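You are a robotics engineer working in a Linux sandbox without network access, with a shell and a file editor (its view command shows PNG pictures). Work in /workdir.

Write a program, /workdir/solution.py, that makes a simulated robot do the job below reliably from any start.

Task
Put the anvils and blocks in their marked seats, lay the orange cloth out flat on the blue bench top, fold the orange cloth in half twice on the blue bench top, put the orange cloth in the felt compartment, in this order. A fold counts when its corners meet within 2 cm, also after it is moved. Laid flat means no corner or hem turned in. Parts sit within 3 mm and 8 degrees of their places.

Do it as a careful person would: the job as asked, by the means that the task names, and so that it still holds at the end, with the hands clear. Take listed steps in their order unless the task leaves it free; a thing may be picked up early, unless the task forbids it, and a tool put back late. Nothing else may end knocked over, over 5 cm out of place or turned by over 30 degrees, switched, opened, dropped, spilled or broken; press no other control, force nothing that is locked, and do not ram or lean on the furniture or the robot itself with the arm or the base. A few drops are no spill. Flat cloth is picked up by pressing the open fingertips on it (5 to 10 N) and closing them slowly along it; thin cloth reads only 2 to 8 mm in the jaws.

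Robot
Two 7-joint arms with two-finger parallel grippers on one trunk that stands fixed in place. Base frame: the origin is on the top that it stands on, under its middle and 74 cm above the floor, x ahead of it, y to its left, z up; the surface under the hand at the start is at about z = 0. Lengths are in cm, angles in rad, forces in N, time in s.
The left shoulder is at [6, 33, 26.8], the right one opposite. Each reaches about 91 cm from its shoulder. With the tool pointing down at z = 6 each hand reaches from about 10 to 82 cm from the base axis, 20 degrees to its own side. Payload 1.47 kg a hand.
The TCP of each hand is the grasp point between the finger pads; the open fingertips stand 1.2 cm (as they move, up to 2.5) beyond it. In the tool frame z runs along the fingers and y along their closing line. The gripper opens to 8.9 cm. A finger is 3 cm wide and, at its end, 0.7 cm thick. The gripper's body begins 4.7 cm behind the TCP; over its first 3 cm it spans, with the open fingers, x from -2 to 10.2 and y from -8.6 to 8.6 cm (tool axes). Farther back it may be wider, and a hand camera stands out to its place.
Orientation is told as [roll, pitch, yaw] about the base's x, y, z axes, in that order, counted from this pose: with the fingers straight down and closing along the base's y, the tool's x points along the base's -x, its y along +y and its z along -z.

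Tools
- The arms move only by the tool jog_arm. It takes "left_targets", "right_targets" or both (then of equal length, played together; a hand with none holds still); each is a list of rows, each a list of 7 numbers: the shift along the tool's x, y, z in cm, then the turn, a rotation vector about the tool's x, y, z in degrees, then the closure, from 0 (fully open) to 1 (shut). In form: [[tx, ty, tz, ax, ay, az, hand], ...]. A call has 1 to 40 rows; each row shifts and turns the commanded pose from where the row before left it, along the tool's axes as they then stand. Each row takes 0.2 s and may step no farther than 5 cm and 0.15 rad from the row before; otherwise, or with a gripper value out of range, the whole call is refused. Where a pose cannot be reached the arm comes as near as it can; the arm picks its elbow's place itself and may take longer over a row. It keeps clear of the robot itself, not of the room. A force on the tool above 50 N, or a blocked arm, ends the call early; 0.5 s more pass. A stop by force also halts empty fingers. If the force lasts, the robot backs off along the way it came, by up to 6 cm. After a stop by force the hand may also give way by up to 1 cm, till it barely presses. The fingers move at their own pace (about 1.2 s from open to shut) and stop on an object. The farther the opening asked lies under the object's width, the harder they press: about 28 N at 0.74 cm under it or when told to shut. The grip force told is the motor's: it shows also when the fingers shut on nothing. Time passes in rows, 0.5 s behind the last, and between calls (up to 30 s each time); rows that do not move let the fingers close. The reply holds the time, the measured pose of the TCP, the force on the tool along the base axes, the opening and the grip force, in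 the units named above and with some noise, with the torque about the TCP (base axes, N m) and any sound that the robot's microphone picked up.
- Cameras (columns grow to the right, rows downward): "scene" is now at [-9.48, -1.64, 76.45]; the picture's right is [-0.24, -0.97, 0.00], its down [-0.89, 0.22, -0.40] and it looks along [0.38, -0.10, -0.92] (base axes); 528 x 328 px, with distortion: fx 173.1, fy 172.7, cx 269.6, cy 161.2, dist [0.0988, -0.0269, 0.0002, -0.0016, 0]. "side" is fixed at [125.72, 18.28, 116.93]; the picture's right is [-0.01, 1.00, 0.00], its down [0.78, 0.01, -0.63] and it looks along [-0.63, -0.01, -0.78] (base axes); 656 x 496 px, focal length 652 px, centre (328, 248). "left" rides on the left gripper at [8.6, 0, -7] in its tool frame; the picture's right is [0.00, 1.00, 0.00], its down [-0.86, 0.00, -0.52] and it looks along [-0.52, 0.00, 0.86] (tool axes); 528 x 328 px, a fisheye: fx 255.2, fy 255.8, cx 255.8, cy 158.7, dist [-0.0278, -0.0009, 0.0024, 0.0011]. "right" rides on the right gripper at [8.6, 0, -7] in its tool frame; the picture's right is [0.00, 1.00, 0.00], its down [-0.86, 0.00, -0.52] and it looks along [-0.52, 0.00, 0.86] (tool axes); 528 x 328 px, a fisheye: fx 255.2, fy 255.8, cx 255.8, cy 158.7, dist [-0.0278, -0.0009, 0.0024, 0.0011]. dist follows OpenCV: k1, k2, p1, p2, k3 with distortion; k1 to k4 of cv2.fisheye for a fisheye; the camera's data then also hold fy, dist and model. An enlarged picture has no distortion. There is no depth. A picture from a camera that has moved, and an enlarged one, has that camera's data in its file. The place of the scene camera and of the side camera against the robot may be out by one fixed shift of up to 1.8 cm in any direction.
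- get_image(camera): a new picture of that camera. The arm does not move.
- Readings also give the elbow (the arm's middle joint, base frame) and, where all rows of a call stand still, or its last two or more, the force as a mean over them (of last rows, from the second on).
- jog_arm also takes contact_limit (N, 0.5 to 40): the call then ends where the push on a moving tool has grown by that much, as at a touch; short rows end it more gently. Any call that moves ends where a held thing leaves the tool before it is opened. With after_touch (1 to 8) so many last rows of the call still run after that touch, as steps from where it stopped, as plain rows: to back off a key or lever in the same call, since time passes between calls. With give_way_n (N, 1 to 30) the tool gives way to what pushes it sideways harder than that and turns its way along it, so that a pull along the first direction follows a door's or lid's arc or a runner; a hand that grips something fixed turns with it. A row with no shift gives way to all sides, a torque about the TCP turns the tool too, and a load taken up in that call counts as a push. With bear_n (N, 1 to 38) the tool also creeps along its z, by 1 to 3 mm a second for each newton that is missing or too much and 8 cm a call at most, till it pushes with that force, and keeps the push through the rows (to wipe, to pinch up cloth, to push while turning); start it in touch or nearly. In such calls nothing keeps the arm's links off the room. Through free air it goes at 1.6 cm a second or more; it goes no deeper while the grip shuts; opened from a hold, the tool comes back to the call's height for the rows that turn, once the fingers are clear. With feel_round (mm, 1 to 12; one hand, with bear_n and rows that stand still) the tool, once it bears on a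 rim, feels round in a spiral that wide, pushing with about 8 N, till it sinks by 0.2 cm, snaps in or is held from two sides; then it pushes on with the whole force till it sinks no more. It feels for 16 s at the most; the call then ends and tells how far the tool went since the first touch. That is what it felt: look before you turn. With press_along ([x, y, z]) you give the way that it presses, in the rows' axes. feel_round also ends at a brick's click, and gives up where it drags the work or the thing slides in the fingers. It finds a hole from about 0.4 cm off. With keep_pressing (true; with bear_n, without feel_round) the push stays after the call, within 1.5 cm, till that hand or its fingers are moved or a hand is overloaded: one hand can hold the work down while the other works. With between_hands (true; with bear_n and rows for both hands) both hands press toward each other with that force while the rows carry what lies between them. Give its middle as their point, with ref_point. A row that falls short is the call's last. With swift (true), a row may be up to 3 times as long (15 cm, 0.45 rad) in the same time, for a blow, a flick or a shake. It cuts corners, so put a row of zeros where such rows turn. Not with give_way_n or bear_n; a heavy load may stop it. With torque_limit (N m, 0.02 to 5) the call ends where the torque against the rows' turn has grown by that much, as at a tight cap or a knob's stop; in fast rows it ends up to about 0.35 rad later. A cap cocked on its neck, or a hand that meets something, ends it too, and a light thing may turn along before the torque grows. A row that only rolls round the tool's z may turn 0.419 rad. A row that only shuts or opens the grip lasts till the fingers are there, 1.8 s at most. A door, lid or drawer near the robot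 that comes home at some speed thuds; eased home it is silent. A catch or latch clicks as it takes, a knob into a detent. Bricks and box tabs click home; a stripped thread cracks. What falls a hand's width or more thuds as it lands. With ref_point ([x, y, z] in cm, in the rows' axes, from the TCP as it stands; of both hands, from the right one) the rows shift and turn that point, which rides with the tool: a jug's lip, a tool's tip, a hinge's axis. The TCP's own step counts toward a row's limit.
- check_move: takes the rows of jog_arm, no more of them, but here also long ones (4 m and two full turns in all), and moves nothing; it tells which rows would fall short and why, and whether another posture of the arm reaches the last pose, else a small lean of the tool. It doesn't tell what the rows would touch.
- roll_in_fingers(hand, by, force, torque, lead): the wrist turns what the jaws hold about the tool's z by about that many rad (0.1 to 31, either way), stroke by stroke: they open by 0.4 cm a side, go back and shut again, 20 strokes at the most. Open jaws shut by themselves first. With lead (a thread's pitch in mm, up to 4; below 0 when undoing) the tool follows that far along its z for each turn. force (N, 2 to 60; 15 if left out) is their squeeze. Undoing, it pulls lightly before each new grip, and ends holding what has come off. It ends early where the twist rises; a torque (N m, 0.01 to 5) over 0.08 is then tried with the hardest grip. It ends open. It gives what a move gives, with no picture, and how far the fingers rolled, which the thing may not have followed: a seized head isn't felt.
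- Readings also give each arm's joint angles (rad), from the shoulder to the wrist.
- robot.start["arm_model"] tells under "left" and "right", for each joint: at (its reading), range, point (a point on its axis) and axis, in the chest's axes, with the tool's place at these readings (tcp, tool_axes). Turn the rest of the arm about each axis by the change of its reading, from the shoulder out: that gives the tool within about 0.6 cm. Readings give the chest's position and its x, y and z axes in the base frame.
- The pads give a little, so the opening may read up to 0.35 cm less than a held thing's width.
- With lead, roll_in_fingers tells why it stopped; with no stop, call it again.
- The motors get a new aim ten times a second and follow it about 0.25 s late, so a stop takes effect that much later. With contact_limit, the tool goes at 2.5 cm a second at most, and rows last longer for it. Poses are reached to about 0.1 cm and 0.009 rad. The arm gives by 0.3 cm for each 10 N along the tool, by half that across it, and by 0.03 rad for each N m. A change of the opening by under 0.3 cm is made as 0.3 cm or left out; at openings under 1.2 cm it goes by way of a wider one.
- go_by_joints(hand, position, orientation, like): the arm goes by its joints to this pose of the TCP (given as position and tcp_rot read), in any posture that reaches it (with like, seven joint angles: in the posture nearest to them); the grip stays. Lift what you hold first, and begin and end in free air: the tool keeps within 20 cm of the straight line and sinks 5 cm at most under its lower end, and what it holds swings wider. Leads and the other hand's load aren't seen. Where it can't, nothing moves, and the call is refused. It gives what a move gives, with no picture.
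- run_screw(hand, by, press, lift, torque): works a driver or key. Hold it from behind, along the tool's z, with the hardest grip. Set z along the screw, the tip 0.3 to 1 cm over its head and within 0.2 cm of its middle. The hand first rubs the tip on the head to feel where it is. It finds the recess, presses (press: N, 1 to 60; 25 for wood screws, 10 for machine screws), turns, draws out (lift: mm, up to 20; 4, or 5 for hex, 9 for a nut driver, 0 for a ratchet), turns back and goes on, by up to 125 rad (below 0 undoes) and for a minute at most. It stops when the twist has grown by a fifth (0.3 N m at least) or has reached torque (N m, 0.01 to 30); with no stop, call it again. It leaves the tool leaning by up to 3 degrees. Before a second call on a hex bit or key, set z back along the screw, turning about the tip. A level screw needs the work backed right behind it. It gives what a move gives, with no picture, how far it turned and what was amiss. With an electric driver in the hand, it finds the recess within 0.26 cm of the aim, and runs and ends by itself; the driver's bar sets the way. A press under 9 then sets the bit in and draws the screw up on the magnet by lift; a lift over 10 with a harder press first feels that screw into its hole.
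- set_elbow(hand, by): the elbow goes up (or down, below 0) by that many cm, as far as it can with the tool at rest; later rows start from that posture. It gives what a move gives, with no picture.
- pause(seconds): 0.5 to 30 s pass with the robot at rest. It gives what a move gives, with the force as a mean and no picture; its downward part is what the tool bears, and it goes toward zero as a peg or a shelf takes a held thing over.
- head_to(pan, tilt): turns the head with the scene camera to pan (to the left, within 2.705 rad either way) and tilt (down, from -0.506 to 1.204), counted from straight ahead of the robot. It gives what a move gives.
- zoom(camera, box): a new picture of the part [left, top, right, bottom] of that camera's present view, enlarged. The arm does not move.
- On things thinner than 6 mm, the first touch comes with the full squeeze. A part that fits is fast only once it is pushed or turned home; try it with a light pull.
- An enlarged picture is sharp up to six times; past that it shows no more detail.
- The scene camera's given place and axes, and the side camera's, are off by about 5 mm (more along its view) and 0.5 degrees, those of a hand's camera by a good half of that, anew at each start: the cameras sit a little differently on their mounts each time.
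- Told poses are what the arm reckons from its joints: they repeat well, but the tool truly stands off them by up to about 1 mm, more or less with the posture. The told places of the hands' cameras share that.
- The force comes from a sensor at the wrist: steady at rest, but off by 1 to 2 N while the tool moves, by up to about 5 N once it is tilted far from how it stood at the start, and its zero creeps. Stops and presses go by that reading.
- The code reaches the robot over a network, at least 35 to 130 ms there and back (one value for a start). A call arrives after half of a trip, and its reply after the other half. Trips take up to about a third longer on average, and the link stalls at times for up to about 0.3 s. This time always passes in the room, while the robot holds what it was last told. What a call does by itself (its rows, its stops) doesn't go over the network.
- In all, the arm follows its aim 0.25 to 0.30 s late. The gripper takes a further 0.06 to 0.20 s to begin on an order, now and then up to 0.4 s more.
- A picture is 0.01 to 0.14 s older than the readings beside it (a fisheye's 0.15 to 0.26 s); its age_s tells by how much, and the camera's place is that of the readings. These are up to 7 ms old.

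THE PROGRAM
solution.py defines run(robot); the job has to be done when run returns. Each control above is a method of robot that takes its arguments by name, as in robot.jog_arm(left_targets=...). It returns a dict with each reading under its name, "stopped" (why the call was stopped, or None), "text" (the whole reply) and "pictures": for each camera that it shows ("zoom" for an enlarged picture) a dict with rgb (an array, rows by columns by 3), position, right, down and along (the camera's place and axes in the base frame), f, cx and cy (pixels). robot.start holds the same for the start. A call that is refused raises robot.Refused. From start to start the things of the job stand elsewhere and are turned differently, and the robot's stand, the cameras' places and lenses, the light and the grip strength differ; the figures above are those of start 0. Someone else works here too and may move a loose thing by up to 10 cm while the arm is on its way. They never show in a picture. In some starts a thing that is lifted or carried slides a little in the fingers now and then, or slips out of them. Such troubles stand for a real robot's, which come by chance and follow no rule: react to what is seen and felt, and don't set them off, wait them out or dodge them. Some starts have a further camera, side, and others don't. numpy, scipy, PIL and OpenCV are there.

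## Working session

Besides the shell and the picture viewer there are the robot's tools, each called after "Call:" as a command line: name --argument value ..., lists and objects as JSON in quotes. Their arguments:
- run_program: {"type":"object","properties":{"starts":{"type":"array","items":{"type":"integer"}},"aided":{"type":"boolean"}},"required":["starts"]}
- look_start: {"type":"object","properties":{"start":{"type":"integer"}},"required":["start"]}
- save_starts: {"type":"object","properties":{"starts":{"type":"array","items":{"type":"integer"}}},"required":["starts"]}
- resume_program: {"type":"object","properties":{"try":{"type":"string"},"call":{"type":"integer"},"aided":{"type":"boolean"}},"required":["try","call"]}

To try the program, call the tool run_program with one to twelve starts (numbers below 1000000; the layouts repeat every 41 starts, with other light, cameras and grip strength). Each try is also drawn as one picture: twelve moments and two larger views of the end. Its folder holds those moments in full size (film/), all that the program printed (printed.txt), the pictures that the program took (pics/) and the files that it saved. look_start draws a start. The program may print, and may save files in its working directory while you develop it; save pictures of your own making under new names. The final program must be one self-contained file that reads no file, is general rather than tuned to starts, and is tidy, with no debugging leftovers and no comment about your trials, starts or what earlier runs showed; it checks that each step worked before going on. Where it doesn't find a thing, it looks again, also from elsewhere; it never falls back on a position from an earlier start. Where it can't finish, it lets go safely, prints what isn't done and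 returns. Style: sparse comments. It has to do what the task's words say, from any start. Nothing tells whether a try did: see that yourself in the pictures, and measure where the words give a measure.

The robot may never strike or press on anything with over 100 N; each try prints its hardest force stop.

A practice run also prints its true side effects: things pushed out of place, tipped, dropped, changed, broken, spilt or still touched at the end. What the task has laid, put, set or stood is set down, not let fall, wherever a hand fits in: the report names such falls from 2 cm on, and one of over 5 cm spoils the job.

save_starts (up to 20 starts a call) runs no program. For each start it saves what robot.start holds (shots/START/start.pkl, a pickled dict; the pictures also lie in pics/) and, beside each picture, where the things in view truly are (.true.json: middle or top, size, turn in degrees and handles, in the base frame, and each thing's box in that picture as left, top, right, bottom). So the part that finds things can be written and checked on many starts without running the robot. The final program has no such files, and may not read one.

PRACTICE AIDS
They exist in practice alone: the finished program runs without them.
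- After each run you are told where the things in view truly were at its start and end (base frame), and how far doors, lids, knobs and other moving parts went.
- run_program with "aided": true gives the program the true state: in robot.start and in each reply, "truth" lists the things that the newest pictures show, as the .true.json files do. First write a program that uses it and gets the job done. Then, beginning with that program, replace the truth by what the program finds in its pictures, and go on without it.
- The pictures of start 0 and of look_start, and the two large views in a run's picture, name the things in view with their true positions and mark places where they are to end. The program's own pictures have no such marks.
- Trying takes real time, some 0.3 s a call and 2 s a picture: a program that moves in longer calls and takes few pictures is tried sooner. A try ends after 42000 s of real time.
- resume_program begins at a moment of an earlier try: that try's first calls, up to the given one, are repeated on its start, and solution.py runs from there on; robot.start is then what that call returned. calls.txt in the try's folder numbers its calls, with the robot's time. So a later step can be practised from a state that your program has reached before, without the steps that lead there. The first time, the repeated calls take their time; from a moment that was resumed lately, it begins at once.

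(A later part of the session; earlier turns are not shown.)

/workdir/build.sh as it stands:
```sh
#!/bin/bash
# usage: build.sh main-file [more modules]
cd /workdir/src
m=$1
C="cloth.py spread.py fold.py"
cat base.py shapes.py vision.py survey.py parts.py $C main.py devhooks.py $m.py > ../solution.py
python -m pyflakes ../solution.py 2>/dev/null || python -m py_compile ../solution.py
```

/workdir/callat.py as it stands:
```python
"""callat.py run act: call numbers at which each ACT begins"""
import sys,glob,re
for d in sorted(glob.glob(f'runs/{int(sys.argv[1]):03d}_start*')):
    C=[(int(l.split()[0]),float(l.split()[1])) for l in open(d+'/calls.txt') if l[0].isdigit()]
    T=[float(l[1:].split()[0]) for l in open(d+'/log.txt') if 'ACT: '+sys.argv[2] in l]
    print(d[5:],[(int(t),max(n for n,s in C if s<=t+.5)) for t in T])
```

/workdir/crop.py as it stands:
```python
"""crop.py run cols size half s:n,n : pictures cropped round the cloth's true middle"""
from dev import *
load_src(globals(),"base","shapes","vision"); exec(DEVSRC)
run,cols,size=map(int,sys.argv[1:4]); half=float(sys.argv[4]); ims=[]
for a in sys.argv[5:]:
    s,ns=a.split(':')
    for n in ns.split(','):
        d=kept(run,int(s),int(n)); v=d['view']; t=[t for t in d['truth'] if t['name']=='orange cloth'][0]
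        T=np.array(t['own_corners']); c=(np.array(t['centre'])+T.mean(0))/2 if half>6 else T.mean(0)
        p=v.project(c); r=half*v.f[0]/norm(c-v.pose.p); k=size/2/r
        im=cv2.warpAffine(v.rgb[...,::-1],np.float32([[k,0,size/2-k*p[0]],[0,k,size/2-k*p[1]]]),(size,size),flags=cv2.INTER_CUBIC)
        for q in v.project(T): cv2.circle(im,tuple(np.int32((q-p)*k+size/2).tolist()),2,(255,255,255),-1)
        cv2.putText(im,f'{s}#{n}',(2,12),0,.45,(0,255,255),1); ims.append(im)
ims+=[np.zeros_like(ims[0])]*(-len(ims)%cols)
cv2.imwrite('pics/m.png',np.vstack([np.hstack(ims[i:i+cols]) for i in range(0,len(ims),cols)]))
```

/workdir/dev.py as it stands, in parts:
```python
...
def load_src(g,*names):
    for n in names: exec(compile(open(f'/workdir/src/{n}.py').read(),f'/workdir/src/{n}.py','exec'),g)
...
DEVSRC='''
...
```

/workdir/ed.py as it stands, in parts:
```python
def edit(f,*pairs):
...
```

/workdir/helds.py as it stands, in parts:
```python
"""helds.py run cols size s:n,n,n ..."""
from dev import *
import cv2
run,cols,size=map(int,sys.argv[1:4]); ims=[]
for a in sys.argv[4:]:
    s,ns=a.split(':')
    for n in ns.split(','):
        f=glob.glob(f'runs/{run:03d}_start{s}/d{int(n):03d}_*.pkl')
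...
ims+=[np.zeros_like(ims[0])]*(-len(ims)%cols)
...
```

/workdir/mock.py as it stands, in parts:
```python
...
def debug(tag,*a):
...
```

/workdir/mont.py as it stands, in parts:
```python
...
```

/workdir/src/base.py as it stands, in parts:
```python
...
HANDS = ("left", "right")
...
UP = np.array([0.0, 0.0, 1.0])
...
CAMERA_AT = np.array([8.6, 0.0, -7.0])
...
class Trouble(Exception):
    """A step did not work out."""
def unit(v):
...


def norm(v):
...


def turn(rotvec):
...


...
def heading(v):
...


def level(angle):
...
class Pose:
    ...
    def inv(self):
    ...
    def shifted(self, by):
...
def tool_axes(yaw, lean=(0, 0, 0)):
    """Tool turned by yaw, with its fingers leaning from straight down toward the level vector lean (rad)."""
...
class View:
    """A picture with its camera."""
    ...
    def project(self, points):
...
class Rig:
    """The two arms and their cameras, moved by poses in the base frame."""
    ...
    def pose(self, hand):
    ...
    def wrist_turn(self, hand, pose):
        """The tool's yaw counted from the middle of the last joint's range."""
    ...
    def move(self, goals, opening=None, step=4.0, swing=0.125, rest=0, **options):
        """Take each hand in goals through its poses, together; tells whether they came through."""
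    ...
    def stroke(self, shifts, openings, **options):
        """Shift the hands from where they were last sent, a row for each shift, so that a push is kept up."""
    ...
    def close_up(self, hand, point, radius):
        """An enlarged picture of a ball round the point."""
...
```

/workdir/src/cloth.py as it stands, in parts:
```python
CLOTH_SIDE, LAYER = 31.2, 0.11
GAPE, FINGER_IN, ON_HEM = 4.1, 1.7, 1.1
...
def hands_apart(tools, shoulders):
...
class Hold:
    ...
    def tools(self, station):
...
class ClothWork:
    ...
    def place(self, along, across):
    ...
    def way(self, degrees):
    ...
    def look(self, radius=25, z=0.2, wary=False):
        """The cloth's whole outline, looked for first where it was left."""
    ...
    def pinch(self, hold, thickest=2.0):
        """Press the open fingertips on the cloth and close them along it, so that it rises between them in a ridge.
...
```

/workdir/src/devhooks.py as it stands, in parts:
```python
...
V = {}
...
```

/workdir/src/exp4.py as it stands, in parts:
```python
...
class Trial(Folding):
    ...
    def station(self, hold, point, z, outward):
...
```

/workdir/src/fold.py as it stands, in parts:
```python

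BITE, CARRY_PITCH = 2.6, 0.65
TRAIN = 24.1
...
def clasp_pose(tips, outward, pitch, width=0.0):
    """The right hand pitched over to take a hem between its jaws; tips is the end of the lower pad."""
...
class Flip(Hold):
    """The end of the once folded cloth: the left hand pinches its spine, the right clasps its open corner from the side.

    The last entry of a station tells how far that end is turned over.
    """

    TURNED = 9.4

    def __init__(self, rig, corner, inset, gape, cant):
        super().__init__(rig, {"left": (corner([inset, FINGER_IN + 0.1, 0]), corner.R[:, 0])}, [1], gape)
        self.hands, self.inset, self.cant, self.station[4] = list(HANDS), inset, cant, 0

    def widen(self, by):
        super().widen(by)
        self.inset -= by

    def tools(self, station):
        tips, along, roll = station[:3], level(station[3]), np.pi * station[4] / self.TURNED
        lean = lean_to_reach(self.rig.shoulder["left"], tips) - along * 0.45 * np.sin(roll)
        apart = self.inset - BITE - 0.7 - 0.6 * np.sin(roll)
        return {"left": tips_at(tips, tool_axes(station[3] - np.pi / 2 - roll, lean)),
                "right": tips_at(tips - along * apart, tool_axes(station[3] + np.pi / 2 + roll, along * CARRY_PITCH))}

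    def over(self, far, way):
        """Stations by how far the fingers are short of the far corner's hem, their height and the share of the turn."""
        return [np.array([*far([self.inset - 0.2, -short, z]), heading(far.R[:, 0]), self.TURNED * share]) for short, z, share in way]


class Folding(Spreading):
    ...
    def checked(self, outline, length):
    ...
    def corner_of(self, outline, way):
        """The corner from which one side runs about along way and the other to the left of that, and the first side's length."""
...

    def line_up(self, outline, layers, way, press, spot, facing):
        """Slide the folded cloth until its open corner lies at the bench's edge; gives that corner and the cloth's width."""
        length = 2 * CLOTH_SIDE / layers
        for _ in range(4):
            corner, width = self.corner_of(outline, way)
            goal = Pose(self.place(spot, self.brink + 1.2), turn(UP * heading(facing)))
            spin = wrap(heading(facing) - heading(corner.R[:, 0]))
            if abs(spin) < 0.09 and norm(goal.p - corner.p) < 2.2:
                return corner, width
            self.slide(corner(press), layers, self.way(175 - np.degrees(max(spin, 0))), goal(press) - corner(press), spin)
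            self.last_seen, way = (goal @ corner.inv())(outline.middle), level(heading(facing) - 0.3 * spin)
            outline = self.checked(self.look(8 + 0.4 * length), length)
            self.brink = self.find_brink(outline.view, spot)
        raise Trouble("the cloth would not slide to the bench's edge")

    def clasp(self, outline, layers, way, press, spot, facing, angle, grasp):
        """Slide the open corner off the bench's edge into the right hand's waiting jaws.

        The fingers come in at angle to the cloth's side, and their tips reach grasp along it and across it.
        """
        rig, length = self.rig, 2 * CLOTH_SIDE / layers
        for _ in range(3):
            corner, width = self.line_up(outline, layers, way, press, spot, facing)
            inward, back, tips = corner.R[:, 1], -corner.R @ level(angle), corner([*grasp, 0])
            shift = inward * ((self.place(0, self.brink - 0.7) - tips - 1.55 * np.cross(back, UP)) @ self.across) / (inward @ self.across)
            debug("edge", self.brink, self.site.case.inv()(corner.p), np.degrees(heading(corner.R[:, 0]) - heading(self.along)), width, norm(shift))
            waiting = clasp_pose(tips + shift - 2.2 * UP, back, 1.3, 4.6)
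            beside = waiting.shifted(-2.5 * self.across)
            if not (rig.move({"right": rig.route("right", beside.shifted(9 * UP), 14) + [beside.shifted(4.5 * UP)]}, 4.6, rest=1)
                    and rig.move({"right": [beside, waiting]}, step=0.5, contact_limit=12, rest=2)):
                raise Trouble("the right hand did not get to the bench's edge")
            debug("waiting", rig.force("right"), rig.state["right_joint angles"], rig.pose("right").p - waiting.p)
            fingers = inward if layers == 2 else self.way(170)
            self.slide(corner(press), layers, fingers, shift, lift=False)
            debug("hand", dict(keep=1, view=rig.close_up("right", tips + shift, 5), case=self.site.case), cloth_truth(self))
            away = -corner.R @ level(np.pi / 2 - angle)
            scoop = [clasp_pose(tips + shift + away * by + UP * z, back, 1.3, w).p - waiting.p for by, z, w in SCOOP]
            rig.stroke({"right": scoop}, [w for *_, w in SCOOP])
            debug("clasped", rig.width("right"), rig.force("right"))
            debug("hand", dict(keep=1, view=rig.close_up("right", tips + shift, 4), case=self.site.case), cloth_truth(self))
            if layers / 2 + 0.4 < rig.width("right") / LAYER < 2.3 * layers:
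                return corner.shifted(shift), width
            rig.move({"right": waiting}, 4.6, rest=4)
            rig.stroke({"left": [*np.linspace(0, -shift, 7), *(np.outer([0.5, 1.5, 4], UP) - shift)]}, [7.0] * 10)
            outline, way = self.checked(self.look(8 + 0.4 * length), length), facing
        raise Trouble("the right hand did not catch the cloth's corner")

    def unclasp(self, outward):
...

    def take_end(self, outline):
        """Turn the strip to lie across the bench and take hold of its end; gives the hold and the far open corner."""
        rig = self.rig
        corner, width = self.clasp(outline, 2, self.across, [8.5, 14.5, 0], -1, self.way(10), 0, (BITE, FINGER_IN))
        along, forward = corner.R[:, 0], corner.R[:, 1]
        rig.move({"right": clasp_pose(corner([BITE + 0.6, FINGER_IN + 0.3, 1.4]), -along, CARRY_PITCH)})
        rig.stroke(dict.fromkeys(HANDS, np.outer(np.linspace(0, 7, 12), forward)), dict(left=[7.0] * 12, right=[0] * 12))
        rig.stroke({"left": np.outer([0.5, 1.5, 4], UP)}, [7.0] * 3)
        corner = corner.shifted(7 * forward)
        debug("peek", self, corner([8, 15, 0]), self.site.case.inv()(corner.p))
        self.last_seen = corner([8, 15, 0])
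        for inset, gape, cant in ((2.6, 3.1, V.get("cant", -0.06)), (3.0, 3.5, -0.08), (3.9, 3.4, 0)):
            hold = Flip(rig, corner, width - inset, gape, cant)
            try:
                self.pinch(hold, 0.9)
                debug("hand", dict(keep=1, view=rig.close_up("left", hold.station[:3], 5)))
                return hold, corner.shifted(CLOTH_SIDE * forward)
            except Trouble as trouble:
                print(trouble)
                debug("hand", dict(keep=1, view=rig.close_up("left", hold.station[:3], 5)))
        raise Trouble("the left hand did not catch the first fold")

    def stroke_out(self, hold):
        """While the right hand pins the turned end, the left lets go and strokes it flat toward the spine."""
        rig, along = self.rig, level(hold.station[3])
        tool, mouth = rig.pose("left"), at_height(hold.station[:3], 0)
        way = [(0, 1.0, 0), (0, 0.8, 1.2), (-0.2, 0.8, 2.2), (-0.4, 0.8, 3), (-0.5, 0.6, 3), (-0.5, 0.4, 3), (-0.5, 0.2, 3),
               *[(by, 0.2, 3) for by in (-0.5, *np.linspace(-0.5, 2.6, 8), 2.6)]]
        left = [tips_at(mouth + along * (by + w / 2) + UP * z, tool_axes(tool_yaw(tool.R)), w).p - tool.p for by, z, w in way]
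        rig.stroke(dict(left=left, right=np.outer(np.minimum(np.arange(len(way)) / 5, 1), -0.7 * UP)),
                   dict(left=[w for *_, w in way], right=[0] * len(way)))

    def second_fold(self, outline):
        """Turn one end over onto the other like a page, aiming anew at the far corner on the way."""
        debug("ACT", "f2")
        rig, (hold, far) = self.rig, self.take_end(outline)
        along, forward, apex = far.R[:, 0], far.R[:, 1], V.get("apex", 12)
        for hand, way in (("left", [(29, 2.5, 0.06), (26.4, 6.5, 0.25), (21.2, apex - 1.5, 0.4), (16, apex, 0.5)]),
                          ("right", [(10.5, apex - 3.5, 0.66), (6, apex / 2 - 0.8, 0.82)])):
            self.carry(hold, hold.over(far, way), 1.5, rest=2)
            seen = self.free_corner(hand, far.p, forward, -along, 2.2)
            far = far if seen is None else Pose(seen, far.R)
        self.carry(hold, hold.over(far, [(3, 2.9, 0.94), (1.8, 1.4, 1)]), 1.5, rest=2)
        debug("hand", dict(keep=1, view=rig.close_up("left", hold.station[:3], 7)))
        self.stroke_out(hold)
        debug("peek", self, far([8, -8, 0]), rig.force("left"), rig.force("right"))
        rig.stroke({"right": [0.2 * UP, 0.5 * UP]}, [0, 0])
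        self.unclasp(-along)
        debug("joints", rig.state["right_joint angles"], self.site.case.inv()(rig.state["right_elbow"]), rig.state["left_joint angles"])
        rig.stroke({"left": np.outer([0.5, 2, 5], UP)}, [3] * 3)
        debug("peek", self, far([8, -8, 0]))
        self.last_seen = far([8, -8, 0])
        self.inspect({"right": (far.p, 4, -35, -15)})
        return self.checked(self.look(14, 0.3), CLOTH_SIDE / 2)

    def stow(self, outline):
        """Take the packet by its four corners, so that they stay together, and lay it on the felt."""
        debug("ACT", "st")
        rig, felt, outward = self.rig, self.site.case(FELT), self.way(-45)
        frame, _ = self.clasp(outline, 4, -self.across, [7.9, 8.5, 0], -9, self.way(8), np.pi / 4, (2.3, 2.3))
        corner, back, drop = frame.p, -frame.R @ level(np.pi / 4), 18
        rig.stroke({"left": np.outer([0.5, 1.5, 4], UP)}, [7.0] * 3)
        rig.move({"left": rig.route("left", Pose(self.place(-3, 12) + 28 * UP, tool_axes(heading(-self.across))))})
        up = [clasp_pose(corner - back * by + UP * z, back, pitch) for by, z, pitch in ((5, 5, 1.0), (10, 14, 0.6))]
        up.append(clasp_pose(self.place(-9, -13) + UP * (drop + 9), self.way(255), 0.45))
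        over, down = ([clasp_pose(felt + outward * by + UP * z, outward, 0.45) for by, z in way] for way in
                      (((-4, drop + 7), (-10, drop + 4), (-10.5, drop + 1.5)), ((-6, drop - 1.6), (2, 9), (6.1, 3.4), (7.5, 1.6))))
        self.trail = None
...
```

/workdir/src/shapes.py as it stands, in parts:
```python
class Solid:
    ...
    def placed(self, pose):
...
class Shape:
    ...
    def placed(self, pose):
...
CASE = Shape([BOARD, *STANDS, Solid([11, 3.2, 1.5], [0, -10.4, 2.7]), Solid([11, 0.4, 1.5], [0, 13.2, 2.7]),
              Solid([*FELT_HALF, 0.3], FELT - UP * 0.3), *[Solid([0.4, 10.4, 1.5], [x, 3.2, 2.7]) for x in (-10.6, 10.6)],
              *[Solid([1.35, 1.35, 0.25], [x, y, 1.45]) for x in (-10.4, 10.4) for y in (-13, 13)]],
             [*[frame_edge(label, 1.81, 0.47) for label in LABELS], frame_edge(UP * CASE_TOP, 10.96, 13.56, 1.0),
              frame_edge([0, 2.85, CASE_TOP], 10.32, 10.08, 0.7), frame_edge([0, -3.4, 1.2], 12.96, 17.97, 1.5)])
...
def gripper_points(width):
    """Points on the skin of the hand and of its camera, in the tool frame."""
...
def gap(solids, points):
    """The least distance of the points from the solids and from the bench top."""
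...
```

View /workdir/pics/m.png

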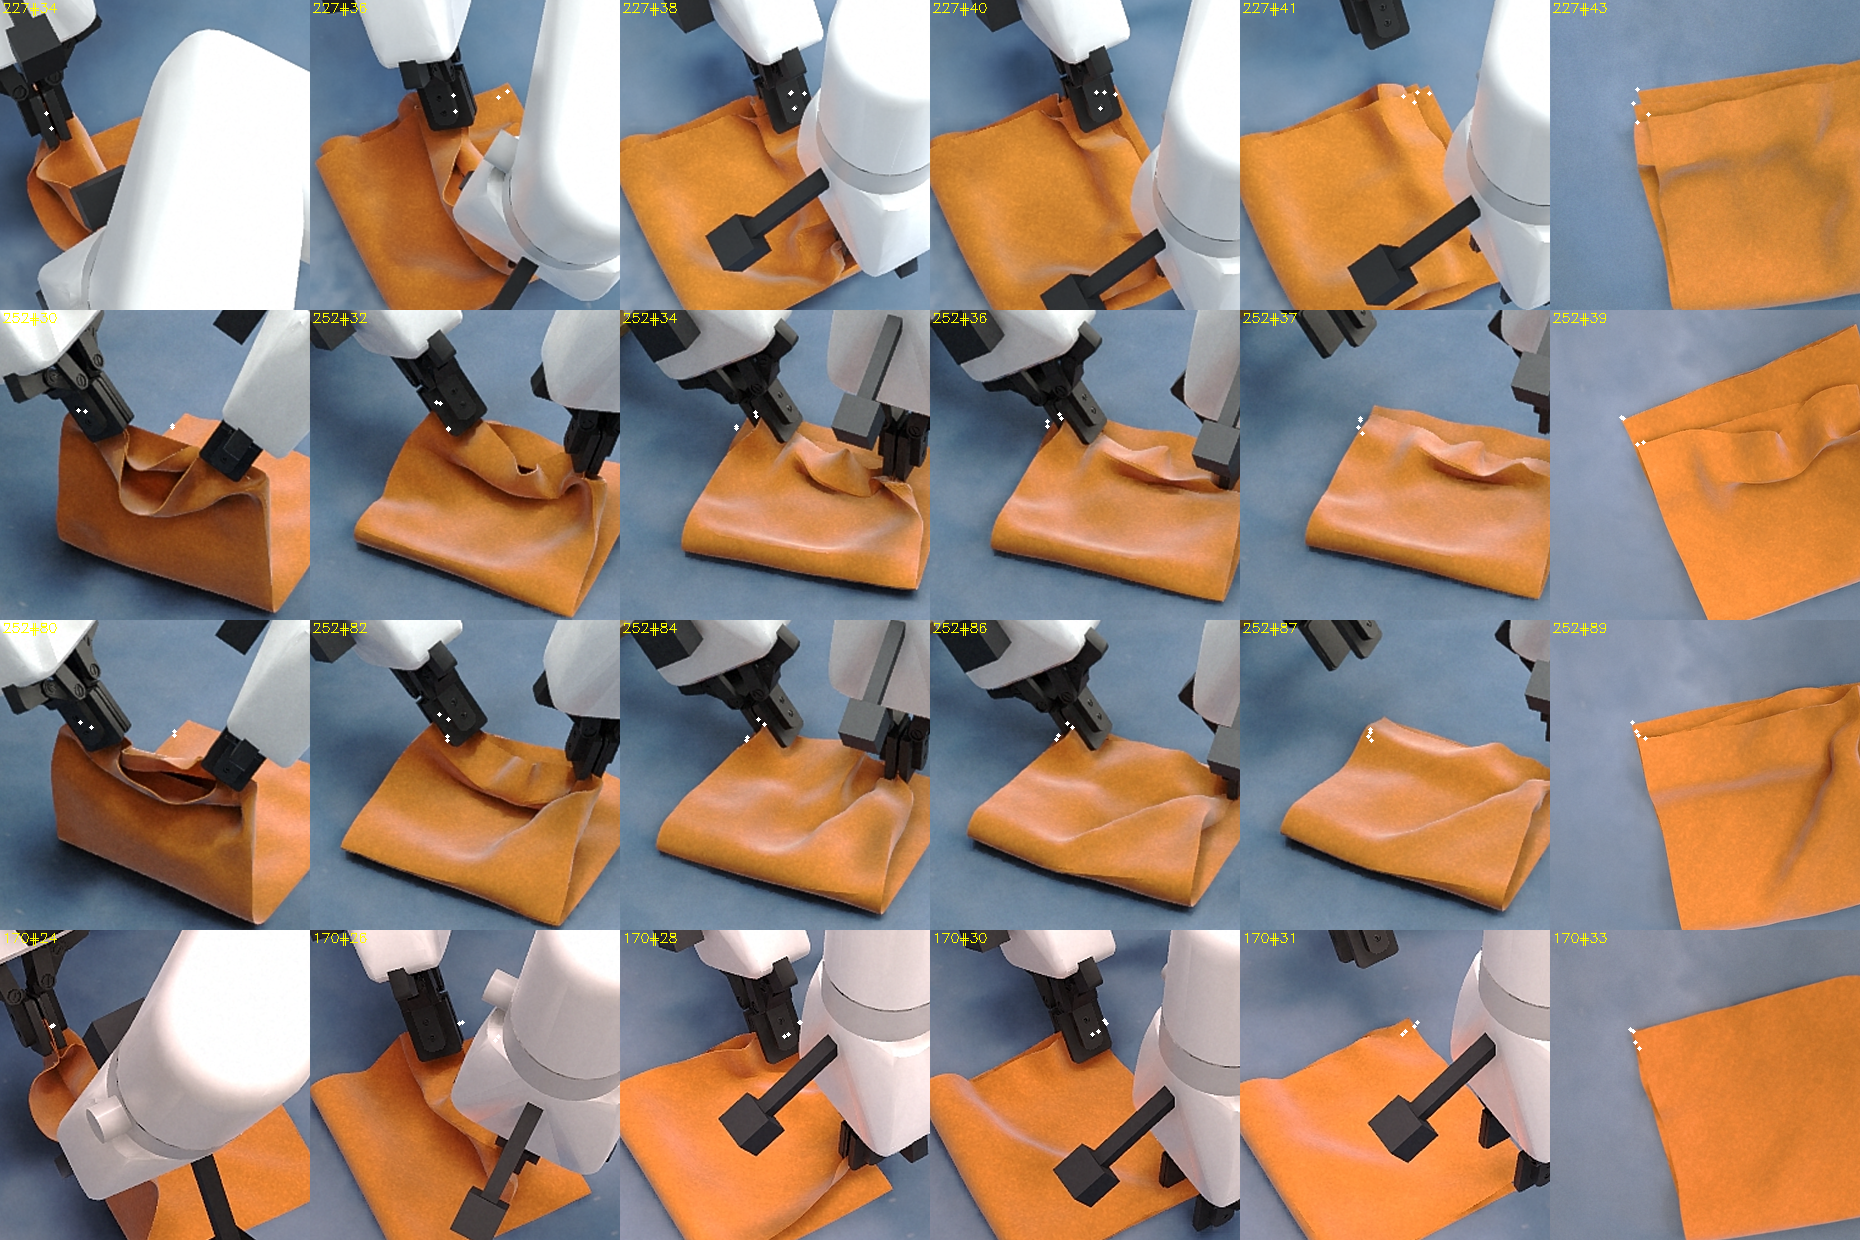

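```bash
cd /workdir; cp src/fold.py src/fold_v8.txt; cat ed.py; cat src/run_res.py; cat mock.py; python - <<'EOF'
from ed import edit
edit('src/fold.py',
("BITE, CARRY_PITCH = 2.6, 0.65","BITE, CARRY_PITCH = 2.0, 0.65"),
("the left hand pinches its spine, the right clasps its open corner from the side.","the left hand pinches it beside the spine, the right clasps its open corner."),
("def __init__(self, rig, corner, inset, gape, cant):","def __init__(self, rig, corner, inset, gape):"),
("corner([inset, FINGER_IN + 0.1, 0])","corner([inset, BITE, 0])"),
("self.hands, self.inset, self.cant, self.station[4] = list(HANDS), inset, cant, 0","self.hands, self.inset, self.station[4] = list(HANDS), inset, 0"),
("apart = self.inset - BITE - 0.7 - 0.6 * np.sin(roll)","apart, slant = self.inset - BITE - 0.5 - 0.6 * np.sin(roll), np.pi / 4 - roll / 2"),
("tool_axes(station[3] + np.pi / 2 + roll, along * CARRY_PITCH))}","tool_axes(station[3] + np.pi - slant, level(station[3] + slant) * CARRY_PITCH))}"),
(("    def take_end(self","    def stroke_out"),'''    def take_end(self, outline):
        """Turn the strip to lie across the bench and take hold of its end; gives the hold and the far open corner."""
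        rig = self.rig
        corner, width = self.clasp(outline, 2, self.across, [8.5, 14.5, 0], BITE)
        inward = corner.R @ level(np.pi / 4)
        rig.move({"right": clasp_pose(corner([BITE + 0.45, BITE + 0.45, 1.4]), -inward, CARRY_PITCH)})
        rig.stroke(dict.fromkeys(HANDS, np.outer(np.linspace(0, 10.5, 12), inward)), dict(left=[7.0] * 12, right=[0] * 12))
        rig.stroke({"left": np.outer([0.5, 1.5, 4], UP)}, [7.0] * 3)
        corner = corner.shifted(10.5 * inward)
        debug("peek", self, corner([8, 15, 0]), self.site.case.inv()(corner.p))
        self.last_seen = corner([8, 15, 0])
        for inset, gape in (V.get("pinch", (3.9, 3.4)), (4.4, 3.7), (5.0, 4.1)):
            hold = Flip(rig, corner, width - inset, gape)
            try:
                self.pinch(hold, 0.9)
                debug("hand", dict(keep=1, view=rig.close_up("left", hold.station[:3], 5)))
                return hold, corner.shifted(CLOTH_SIDE * corner.R[:, 1])
            except Trouble as trouble:
                print(trouble)
                debug("hand", dict(keep=1, view=rig.close_up("left", hold.station[:3], 5)))
        raise Trouble("the left hand did not catch the first fold")

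'''),
("np.minimum(np.arange(len(way)) / 5, 1), -0.7 * UP)","np.minimum(np.arange(len(way)) / 5, 1), -0.88 * UP)"),
('V.get("apex", 12)','V.get("apex", 13.2)'),
("[(10.5, apex - 3.5, 0.66), (6, apex / 2 - 0.8, 0.82)]","[(11, apex - 2.7, 0.66), (6.5, 6.4, 0.82)]"),
("[(3, 2.9, 0.94), (1.8, 1.4, 1)]","[(3.6, 3.2, 0.94), (BITE + 0.3, 1.4, 1)]"),
("rig.stroke({\"right\": [0.2 * UP, 0.5 * UP]}, [0, 0])\n        self.unclasp(-along)","rig.stroke({\"right\": [0.3 * UP, 0.65 * UP]}, [0, 0])\n        self.unclasp(unit(forward - along))"),
("frame, _ = self.clasp(outline, 4, -self.across, [7.9, 8.5, 0], -9, self.way(8), np.pi / 4, (2.3, 2.3))","frame, _ = self.clasp(outline, 4, -self.across, [7.9, 8.5, 0], 2.3)"),
(("    def line_up(self","            spin = wrap"),'''    def line_up(self, outline, layers, way, press):
        """Slide the folded cloth until its open corner lies at the bench's edge; gives that corner and the cloth's width."""
        length, spot, facing = 2 * CLOTH_SIDE / layers, -9, self.way(8)
        for _ in range(4):
            corner, width = self.corner_of(outline, way)
            goal = Pose(self.place(spot, self.brink + 1.2), turn(UP * heading(facing)))
'''),
(("    def clasp(self","            shift = inward"),'''    def clasp(self, outline, layers, way, press, bite):
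        """Slide the open corner off the bench's edge into the right hand's waiting jaws, which take it along its diagonal."""
        rig, length = self.rig, 2 * CLOTH_SIDE / layers
        for _ in range(3):
            corner, width = self.line_up(outline, layers, way, press)
            inward, back, tips = corner.R[:, 1], -corner.R @ level(np.pi / 4), corner([bite, bite, 0])
'''),
("            away = -corner.R @ level(np.pi / 2 - angle)\n",""),
("tips + shift + away * by","tips + shift + back * by"),
("self.checked(self.look(8 + 0.4 * length), length), facing\n","self.checked(self.look(8 + 0.4 * length), length), corner.R[:, 0]\n"),
)
EOF
sed -n '/def line_up/,/def unclasp/p' src/fold.py; python callat.py 046 f2
```

```text
def edit(f,*pairs):
    s=open(f).read()
    for old,new in pairs:
        if isinstance(old,tuple):
            a=s.index(old[0]); old=s[a:s.index(old[1],a)] if old[1] else s[a:]
        assert s.count(old)==1,(old,s.count(old))
        s=s.replace(old,new)
    open(f,'w').write(s)


def known_site(rig, log):
    import re
    site = Site.__new__(Site)
    site.rig = rig
    for line in open(log):
        if "calibrated:" in line:
            x = [float(v) for v in re.findall(r"-?\d+\.?\d*(?:e-?\d+)?", line.split("calibrated:")[1])]
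            rig.mount["left" if " left " in line else "right"] = Pose(x[:3], turn(np.radians(x[3:6])))
            site.case = Pose(x[6:9], turn(UP * np.radians(x[9])))
    b = site.bench = Bench.__new__(Bench)
    b.plan = Plan(site.case.p, 85, .5)
    q = site.case.inv()(b.plan.points)
    b.map = clearance((abs(q[..., 0] - 15.1) < 60) & (abs(q[..., 1] - 9.1) < 35.5), .5)
    return site


def run(robot):
    rig = DEV["rig"] = Rig(robot)
    DEV.update(limit=1500, t0=time.time())
    queue = open("/workdir/queue.txt").read().strip().split("\n")
    open("/workdir/queue.txt", "w").write("\n".join(queue[1:] or queue))
    source, stages, options = queue[0].split(" ", 2)
    V.update(eval("dict(" + options + ")"))
    debug("V", queue[0])
    robot.start["pictures"] = {}
    for camera in ("side", "scene"):
        try:
            robot.start["pictures"][camera] = robot.get_image(camera=camera)["pictures"][camera]
        except Exception:
            pass
    try:
        if "w" in stages:
            Folding.find_brink = lambda *a: -26.8
        job = Folding(known_site(rig, f"/workdir/runs/{source}/log.txt"))
        job.last_seen = job.site.case([32, 0, 0])
        outline = job.look(25 if "1" in stages else 20, 0.3, "w" in stages)
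        if "1" in stages:
            outline = job.first_fold(job.first_feasible(job.first_holds(outline)))
        if "2" in stages:
            outline = job.second_fold(outline)
        if "s" in stages:
            job.stow(outline)
    except (Exception, OutOfTime):
        debug("CRASH", traceback.format_exc()[-900:])
"""dry run of the cloth code: kinematics only, scripted outlines"""
import os,pickle,sys
os.makedirs('/tmp/mock',exist_ok=True); os.chdir('/tmp/mock')
exec(compile(open('/workdir/solution.py').read(),'/workdir/solution.py','exec'))
CASEP=Pose([27.635,-1.495,0],turn(UP*np.pi/4))
SCRIPT=[[(30,-8),(45,-6),(48,8),(34,8)],[(26,-8),(48,-4),(50,18),(27,21)],[(17,17),(33,-8),(50,16)],[(18,-13),(48,-13),(47,14),(44,16),(18,17.5)],[(18,-13),(47,-13),(49.2,-10.8),(49.2,18.2),(18,18.2)],[(16.8,-5.8),(47.5,-5.8),(47.5,9.5),(16.8,9.5)],[(18,-5),(33.6,-5),(33.6,10.6),(18,10.6)],[(-7.8,-5),(7.8,-5),(7.8,10.6),(-7.8,10.6)]]
class Mock:
    class Refused(Exception): pass
    def __init__(s):
        s.start=pickle.load(open('/workdir/shots/%s/start.pkl'%(sys.argv[1] if len(sys.argv)>1 else 0),'rb')); s.s=dict(s.start); s.stage=0; s.closed=False; s.r=Rig(s)
    def jog_arm(s,left_targets=None,right_targets=None,**o):
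        for h,rows in (('left',left_targets),('right',right_targets)):
            if rows is None: continue
            assert 1<=len(rows)<=40
            s.r.state=s.s; P=s.r.pose(h)
            for r in rows:
                assert norm(np.array(r[:3]))<=5 and norm(np.radians(r[3:6]))<=(.15 if norm(np.array(r[:5]))>1e-6 else .419) and 0<=r[6]<=1,r
                P=P@Pose(r[:3],turn(np.radians(r[3:6])))
                w=s.r.wrist_turn(h,P)
            s.s[h+'_position']=P.p.tolist(); s.s[h+'_tcp_rot']=Rotation.from_matrix(P.R@TOOL_DOWN).as_euler('xyz').tolist()
            s.s[h+'_width']=max([.2,.2,.2,.2,.2,.22,.42,.42][min(s.stage,7)],(1-r[6])*8.9); s.s[h+'_joint angles']=[0]*6+[w*SIDE[h]]
            s.low=min(getattr(s,'low',9),min((1-r[6])*8.9 for r in rows)); s.s[h+'_ft_force']=[0,0,max(0,(tip_reach(s.s[h+'_width'])-P.p[2]+.1)/.03)]
            n=len(rows)
        c=rows[-1][6]==1 if rows else left_targets[-1][6]==1
        if s.stage>8: raise OutOfTime()
        s.closed=c; s.s['time']+=n*.2+.7
        s.s.update(stopped=None,text=''); return dict(s.s)
    def check_move(s,**k): return dict(text='every row is in reach')
    def get_image(s,camera):
        s.r.state=s.s; P=s.r.pose(camera); p=dict(s.start['pictures'][camera])
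        R=P.R@np.array([[0,1,0],[-.856,0,-.517],[-.517,0,.856]]).T
        p.update(position=P(CAMERA_AT),right=R[:,0],down=R[:,1],along=R[:,2]); return dict(pictures={camera:p})
    def zoom(s,camera,box):
        p=s.get_image(camera)['pictures'][camera]; k=528/(box[2]-box[0])*.9
        p.update(model=None,f=p['f']*k,fy=p['f']*k,cx=(p['cx']-(box[0]+box[2])/2)*k+264,cy=(p['cy']-(box[1]+box[3])/2)*k+264,rgb=np.full((528,528,3),(90,120,170),np.uint8))
        q=View(p).project(CASEP([(u,v,.6+1.8*(s.stage>6)) for u,v in SCRIPT[min(s.stage,7)]]))
        cv2.fillPoly(p['rgb'],[np.clip(q,-5e3,5e3).astype(np.int32)],(220,130,30)); return dict(pictures=dict(zoom=p))
def fake_site(self,rig):
    self.rig=rig; self.case=CASEP; self.views=[]; b=self.bench=Bench.__new__(Bench); b.plan=Plan(CASEP.p,85,.5)
    q=CASEP.inv()(b.plan.points); b.map=clearance((abs(q[...,0]-15.1)<60)&(abs(q[...,1]-9.1)<35.5),.5)
Site.__init__=fake_site
Seating.__init__=lambda *a:None; Seating.run=lambda *a:None
Folding.free_corner=lambda s,h,g,*a:g
CNT=iter([0]*99)
layer_corners=lambda v,c,*a:np.array([c,c+next(CNT)])
peek=lambda *a:None
Folding.find_brink=lambda *a:-26.8; Site.measure=lambda *a:None
_sl=Folding.slide
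def sl(self,spot,layers,facing,shift,spin=0.0,lift=True):
    _sl(self,spot,layers,facing,shift,spin,lift); k=min(self.rig.robot.stage,7)
    P=CASEP([(u,v,0) for u,v in SCRIPT[k]]); P=(P-spot)@turn(UP*spin).T+spot+shift
    SCRIPT[k]=[tuple(p[:2]) for p in CASEP.inv()(P)]
Folding.slide=sl
_db=debug
def debug(tag,*a):
    _db(tag,*a); r=DEV['rig'] and DEV['rig'].robot
    if tag=='pinched' or tag=='clasped' and r.stage==6: r.stage+=1
    if tag=='ACT' and a[0]=='i': SCRIPT[4]=[(18,-13),(49.2,-13),(49.2,18.2),(18,18.2)]
    if tag=='ACT' and a[0]=='DONE': SCRIPT[7]=SCRIPT[7]
DEV['cycles']=1
run(Mock())
print(*[l[:900 if 'CRASH' in l else 150] for l in open('log.txt') if ' jog:' not in l and 'peek' not in l and 'ed: {' not in l and 'down:' not in l and ' no:' not in l and 'hand:' not in l and 'closed' not in l and 'slid' not in l][-int(os.environ.get('N',70)):],sep='')
    def line_up(self, outline, layers, way, press):
        """Slide the folded cloth until its open corner lies at the bench's edge; gives that corner and the cloth's width."""
        length, spot, facing = 2 * CLOTH_SIDE / layers, -9, self.way(8)
        for _ in range(4):
            corner, width = self.corner_of(outline, way)
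            goal = Pose(self.place(spot, self.brink + 1.2), turn(UP * heading(facing)))
            spin = wrap(heading(facing) - heading(corner.R[:, 0]))
            if abs(spin) < 0.09 and norm(goal.p - corner.p) < 2.2:
                return corner, width
            self.slide(corner(press), layers, self.way(175 - np.degrees(max(spin, 0))), goal(press) - corner(press), spin)
            self.last_seen, way = (goal @ corner.inv())(outline.middle), level(heading(facing) - 0.3 * spin)
            outline = self.checked(self.look(8 + 0.4 * length), length)
            self.brink = self.find_brink(outline.view, spot)
        raise Trouble("the cloth would not slide to the bench's edge")

    def clasp(self, outline, layers, way, press, bite):
        """Slide the open corner off the bench's edge into the right hand's waiting jaws, which take it along its diagonal."""
        rig, length = self.rig, 2 * CLOTH_SIDE / layers
        for _ in range(3):
            corner, width = self.line_up(outline, layers, way, press)
            inward, back, tips = corner.R[:, 1], -corner.R @ level(np.pi / 4), corner([bite, bite, 0])
            shift = inward * ((self.place(0, self.brink - 0.7) - tips - 1.55 * np.cross(back, UP)) @ self.across) / (inward @ self.across)
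            debug("edge", self.brink, self.site.case.inv()(corner.p), np.degrees(heading(corner.R[:, 0]) - heading(self.along)), width, norm(shift))
            waiting = clasp_pose(tips + shift - 2.2 * UP, back, 1.3, 4.6)
            beside = waiting.shifted(-2.5 * self.across)
            if not (rig.move({"right": rig.route("right", beside.shifted(9 * UP), 14) + [beside.shifted(4.5 * UP)]}, 4.6, rest=1)
                    and rig.move({"right": [beside, waiting]}, step=0.5, contact_limit=12, rest=2)):
                raise Trouble("the right hand did not get to the bench's edge")
            debug("waiting", rig.force("right"), rig.state["right_joint angles"], rig.pose("right").p - waiting.p)
            fingers = inward if layers == 2 else self.way(170)
            self.slide(corner(press), layers, fingers, shift, lift=False)
            debug("hand", dict(keep=1, view=rig.close_up("right", tips + shift, 5), case=self.site.case), cloth_truth(self))
            scoop = [clasp_pose(tips + shift + back * by + UP * z, back, 1.3, w).p - waiting.p for by, z, w in SCOOP]
            rig.stroke({"right": scoop}, [w for *_, w in SCOOP])
            debug("clasped", rig.width("right"), rig.force("right"))
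            debug("hand", dict(keep=1, view=rig.close_up("right", tips + shift, 4), case=self.site.case), cloth_truth(self))
            if layers / 2 + 0.4 < rig.width("right") / LAYER < 2.3 * layers:
                return corner.shifted(shift), width
            rig.move({"right": waiting}, 4.6, rest=4)
            rig.stroke({"left": [*np.linspace(0, -shift, 7), *(np.outer([0.5, 1.5, 4], UP) - shift)]}, [7.0] * 10)
            outline, way = self.checked(self.look(8 + 0.4 * length), length), corner.R[:, 0]
        raise Trouble("the right hand did not catch the cloth's corner")

    def unclasp(self, outward):
046_start170 [(183, 91), (791, 359)]
046_start177 [(192, 91), (611, 282)]
046_start184 [(232, 112), (638, 293)]
046_start211 [(213, 105)]
046_start218 [(281, 138), (527, 246)]
046_start225 [(198, 97), (739, 345)]
046_start227 [(257, 126), (628, 290)]
046_start252 [(228, 107), (637, 288)]
046_start259 [(553, 256)]
046_start266 [(195, 92), (702, 311)]
046_start268 [(247, 118)]
046_start309 [(390, 187)]
```

```bash
cd /workdir; ./build.sh run_cloth; N=30 python mock.py 2>&1 | tail -32 | cut -c1-200; cat > t31.py <<'EOF'
from dev import *
load_src(globals(),"base","shapes","vision","survey","cloth","spread","fold"); exec(DEVSRC)
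def debug(*a): pass
class R: start=pickle.load(open('shots/0/start.pkl','rb'))
rig=Rig(R); case=Pose([27.635,-1.495,0],turn(UP*np.pi/4))
corner=case@Pose([31,-22.5,0],turn(UP*np.radians(8)))
hold=Flip(rig,corner,15.6-3.9,3.4); far=corner.shifted(31.2*corner.R[:,1])
lens={h:View(R.start['pictures'][h]) for h in HANDS}
for h in HANDS: lens[h].pose=rig.pose(h).inv()@lens[h].told
for w in [(29.2,1.2,0),(26.4,6.5,.25),(16,13.2,.5),(11,10.5,.66),(6.5,6.4,.82),(3.6,3.2,.94),(2.3,1.4,1)]:
    T=hold.tools(hold.over(far,[w])[0])
    print(w,{h:(round(rig.wrist_turn(h,T[h]),2),lens[h].project(T[h].inv()(far.p)).round(),round(norm((T[h]([0,0,-22])-rig.shoulder[h]))),far.inv()(T[h](CAMERA_AT)).round()) for h in HANDS},hands_apart(T,rig.shoulder), round(gap(CASE.placed(case),T['right'](gripper_points(2))),1))
EOF
python t31.py | sed 's/np.float64//g; s/array//g'
```

```text
The parts are seated and the folded cloth is in the felt compartment.
[170 3] front: #19 left 2 SPREAD 0.00 None None
[170 3] front: #20 right 2 SPREAD 0.00 None None
[176 3] look: #21 474.30 [[15.0, 30.8, 15.0, 30.9], [0.1, 0.2, 0.1, 0.2], [1.7, 1.7, 1.7, 1.7]] None
[176 3] FOLDED: None
[176 3] ACT: f2
[190 4] look: #22 475.63 [[30.9, 15.1, 30.1, 15.3], [0.2, 0.2, 0.1, 0.5], [1.6, 1.7, 1.7, 1.8]] None
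[192 4] look: #23 475.28 [[15.2, 30.7, 14.9, 30.7], [0.2, 0.2, 0.1, 0.3], [1.7, 1.7, 1.7, 1.7]] None
[192 4] FOLDED: None
[192 4] edge: -26.80 [ 24.53 -25.67   0.  ] 8.36 15.45 5.06
[202 4] waiting: [ 0.    0.   59.41] [0, 0, 0, 0, 0, 0, np.float64(-0.06793856035219648)] [-0. -0.  0.]
[214 4] clasped: 0.22 [ 0.    0.   56.47]
[230 4] pinched: [0.22] [0.0]
[249 4] joints: [0, 0, 0, 0, 0, 0, np.float64(-0.45952220453448867)] [-39.2   -7.21  56.49] [0, 0, 0, 0, 0, 0, np.float64(-0.6769023010079609)]
[255 4] front: #34 right 2 SPREAD 0.00 None None
[261 4] look: #35 182.91 [[15.9, 13.2, 15.4, 9.9], [0.1, 0.1, 0.1, 0.1], [1.9, 1.4, 1.7, 1.6]] None
[264 4] look: #36 245.67 [[15.4, 15.4, 15.4, 15.5], [0.2, 0.2, 0.2, 0.1], [1.7, 1.7, 1.7, 1.7]] None
[264 4] FOLDED: None
[264 4] ACT: st
[278 4] look: #37 248.82 [[15.5, 15.6, 15.6, 15.7], [0.0, 0.1, 0.2, 0.1], [1.7, 1.6, 1.7, 1.6]] None
[278 4] FOLDED: None
[278 4] edge: -26.80 [ 24.39 -25.66   0.  ] 7.64 15.82 5.39
[288 4] waiting: [ 0.    0.   59.41] [0, 0, 0, 0, 0, 0, np.float64(-0.05458121723126119)] [-0. -0. -0.]
[299 5] clasped: 0.42 [ 0.    0.   56.92]
[321 5] ACT: i [ 7.35 -4.55  2.24]
[335 5] front: #44 right 2 SPREAD 0.00 None None
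[346 5] look: #45 247.61 [[15.6, 15.6, 15.6, 15.4], [0.1, 0.1, 0.2, 0.0], [1.6, 1.7, 1.7, 1.7]] None
[346 5] FOLDED: None
[346 5] STOWED: [7.91 7.94 1.8 ] None
[346 5] ACT: DONE None
[355 5] ACT: DONE None

(29.2, 1.2, 0) {'left': ((2.77), ([ -5482., -11265.]), 67, ([ 12., -21.,  11.])), 'right': ((-0.23), ([161., 259.]), 67, ([  4., -39.,   9.]))} False 0.1
(26.4, 6.5, 0.25) {'left': ((1.85), ([15., 33.]), 68, ([ 20., -20.,  14.])), 'right': ((0.07), ([113., 244.]), 61, ([  4., -32.,  18.]))} True 5.0
(16, 13.2, 0.5) {'left': ((0.94), ([130., 141.]), 61, ([ 23., -16.,  18.])), 'right': ((0.18), ([116., 219.]), 55, ([  4., -16.,  26.]))} True 12.2
(11, 10.5, 0.66) {'left': ((0.4), ([203., 198.]), 56, ([ 22., -15.,  16.])), 'right': ((0.26), ([ 99., 203.]), 54, ([ 4., -7., 23.]))} True 9.1
(6.5, 6.4, 0.82) {'left': ((-0.1), ([300., 226.]), 50, ([ 18., -14.,  14.])), 'right': ((0.36), ([111., 193.]), 56, ([ 4.,  1., 17.]))} True 5.0
(3.6, 3.2, 0.94) {'left': ((-0.44), ([379., 221.]), 46, ([ 14., -12.,  12.])), 'right': ((0.46), ([152., 204.]), 58, ([ 4.,  6., 12.]))} True 1.9
(2.3, 1.4, 1) {'left': ((-0.6), ([418., 213.]), 43, ([ 12., -11.,  11.])), 'right': ((0.51), ([184., 222.]), 60, ([4., 8., 9.]))} False 0.3
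```

```bash
cd /workdir; python - <<'EOF'
from ed import edit
edit('src/fold.py',
("""("right", [(11, apex - 2.7, 0.66), (6.5, 6.4, 0.82)])):""","""("right", [(11, apex - 2.7, 0.66), (7.5, 7.3, 0.8)]), ("right", [(4.2, 3.8, 0.92)])):"""),
("[(3.6, 3.2, 0.94), (BITE + 0.3, 1.4, 1)]","[(BITE + 0.3, 1.4, 1)]"))
EOF
./build.sh run_res; echo "046_start225 2 x=1" > queue.txt
```

```text
(no output)
```

Call:
resume_program --try "046_start225" --call 97 --aided true

```text
start 225: the program ran to its end; ended at 304 s after 58 calls; force stops 0; side effects: none; picture: runs/047_start225/film.png
truly, at the start (base frame, cm): flat anvil middle [52.4, -8.6, 1.8], turned 168.0 degrees; vee anvil middle [39.7, -19.1, 3.4], turned -10.0 degrees; steel hardness block middle [35.1, -26.5, 1.6], turned 167.0 degrees; brass hardness block middle [42.6, -12.2, 2.1], turned 45.0 degrees; orange cloth middle [54.9, 24.3, 1.9], its own corners [[48.7, 21.3, 2.5], [54.1, 32.1, 0.1], [56.1, 32.3, 0.5], [52.5, 14.4, 0.1]], 27% lying open; blue bench top top [31.8, 15.6, 0.0], turned 45.0 degrees; felt compartment top [25.6, 0.5, 1.8], turned 45.0 degrees; anvil case middle [27.6, -1.5, 2.7], turned 45.0 degrees; anvil case work board middle [30.1, -3.9, 1.7], turned 45.0 degrees
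truly, at the end (base frame, cm): flat anvil middle [52.4, -8.6, 1.8], turned 168.0 degrees; vee anvil middle [39.7, -19.1, 3.4], turned -10.0 degrees; steel hardness block middle [35.1, -26.5, 1.6], turned 167.0 degrees; brass hardness block middle [42.6, -12.2, 2.1], turned 45.0 degrees; orange cloth middle [54.1, 27.5, 0.6], its own corners [[44.9, 26.9, 0.6], [44.6, 26.4, 0.2], [44.1, 25.3, 0.1], [44.1, 25.5, 0.1]], 25% lying open; blue bench top top [31.8, 15.6, 0.0], turned 45.0 degrees; felt compartment top [25.6, 0.5, 1.8], turned 45.0 degrees; anvil case middle [27.6, -1.5, 2.7], turned 45.0 degrees; anvil case work board middle [30.1, -3.9, 1.7], turned 45.0 degrees
the fingers did not catch the cloth
```

```bash
cd /workdir; python t29.py 47; python t30.py 47; grep -E "closed|clasped|peek|short|reach|waiting" runs/047_start225/log.txt | cut -c1-110; ls runs/047_start225/*.pkl | xargs -n1 basename | tr '\n' ' '; python helds.py 47 5 380 225:$(seq -s, 4 18)
```

```text
225 046_start225 2 x=1 c0.21 #5 p[0.0] p[0.21] #8[0.21, 0.21] #10[0.21, 0.21] #12[0.21, 0.21] #14[0.21, 0.21] #16 #17 
     front#18 seen 1.20 true 1.86 [[1.0, 0.3, 0.6], [0.4, 0.2, 0.2], [-0.7, -0.3, 0.1], [-0.6, -0.1, 0.1]]
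225#5 pinch2 held0 [  1.3 -29.3   2.9] pair [-0.5 -0.   0.5] farpair [0.1 0.2 0. ] ['-1.14 -3.75 0.55 0.11', '-0.69 -0.21 0.14 0.13', '0.10 -0.01 0.22 0.10']
    far moved  [ 3.8 -1. ] [ 3.5 -1.5] [ 3.5 -1.4] [ 3.  -1.7] [ 3.2 -1.7] [ 3.3 -1.6]
    held-far   [ -2.3 -14.5  14.6] [ 1.7 -6.1  8.8] [ 1.7 -3.3  5.2] [ 2.2 -1.   2.7] [ 2.  -0.9  2.1] [1.4 0.2 0.3]  pair [-0.6 -0.  -0.4]
[227 33] waiting: [-1.8  1.3  0.4] [0.199, 1.253, -0.175, 1.107, 1.491, 1.499, -0.784] [0.02 0.08 0.07]
[239 56] clasped: 0.21 [-2.   1.5  0.8]
[247 80] peek: #5 [ 31.47 -21.86   0.  ] ([[33.3, -20.1, 2.6], [32.8, -20.2, 3.1], [27.1, 8.7, 0.1], [27.0, 8.
[254 104] closed: 3.40 [(0.0, 5.7)]
[266 149] closed: 3.70 [(0.36, 6.7)]
[273 179] peek: #8 [0.21, 0.21] ([[31.4, -6.4, 14.7], [30.7, -6.4, 14.8], [31.0, 8.2, 0.2], [30.9, 8.3, 0.1]],
[277 199] peek: #10 [0.21, 0.21] ([[33.8, 2.1, 8.8], [33.1, 1.9, 9.0], [30.8, 7.6, 0.2], [30.7, 7.8, 0.1]], 9.
[280 218] peek: #12 [0.21, 0.21] ([[33.3, 4.9, 5.2], [32.6, 4.6, 5.4], [30.8, 7.7, 0.2], [30.7, 7.8, 0.1]], 6.
[282 234] peek: #14 [0.21, 0.21] ([[32.9, 7.0, 2.7], [32.3, 6.7, 3.0], [30.3, 7.4, 0.2], [30.3, 7.5, 0.1]], 3.
[286 258] peek: #16 [-0.3 -0.8  2.6] [-0.7  1.1  2.8] ([[33.0, 7.0, 2.1], [32.3, 6.7, 2.4], [30.4, 7.4, 0.2], 
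[291 273] peek: #17 ([[32.2, 8.0, 0.6], [31.6, 7.9, 0.2], [30.5, 7.4, 0.1], [30.6, 7.6, 0.1]], 2.6, 0.25)
d001_look.pkl d002_look.pkl d003_hand.pkl d004_hand.pkl d005_peek.pkl d006_hand.pkl d007_hand.pkl d008_peek.pkl d009_corner.pkl d010_peek.pkl d011_corner.pkl d012_peek.pkl d013_corner.pkl d014_peek.pkl d015_hand.pkl d016_peek.pkl d017_peek.pkl d018_front.pkl d019_look.pkl 
```

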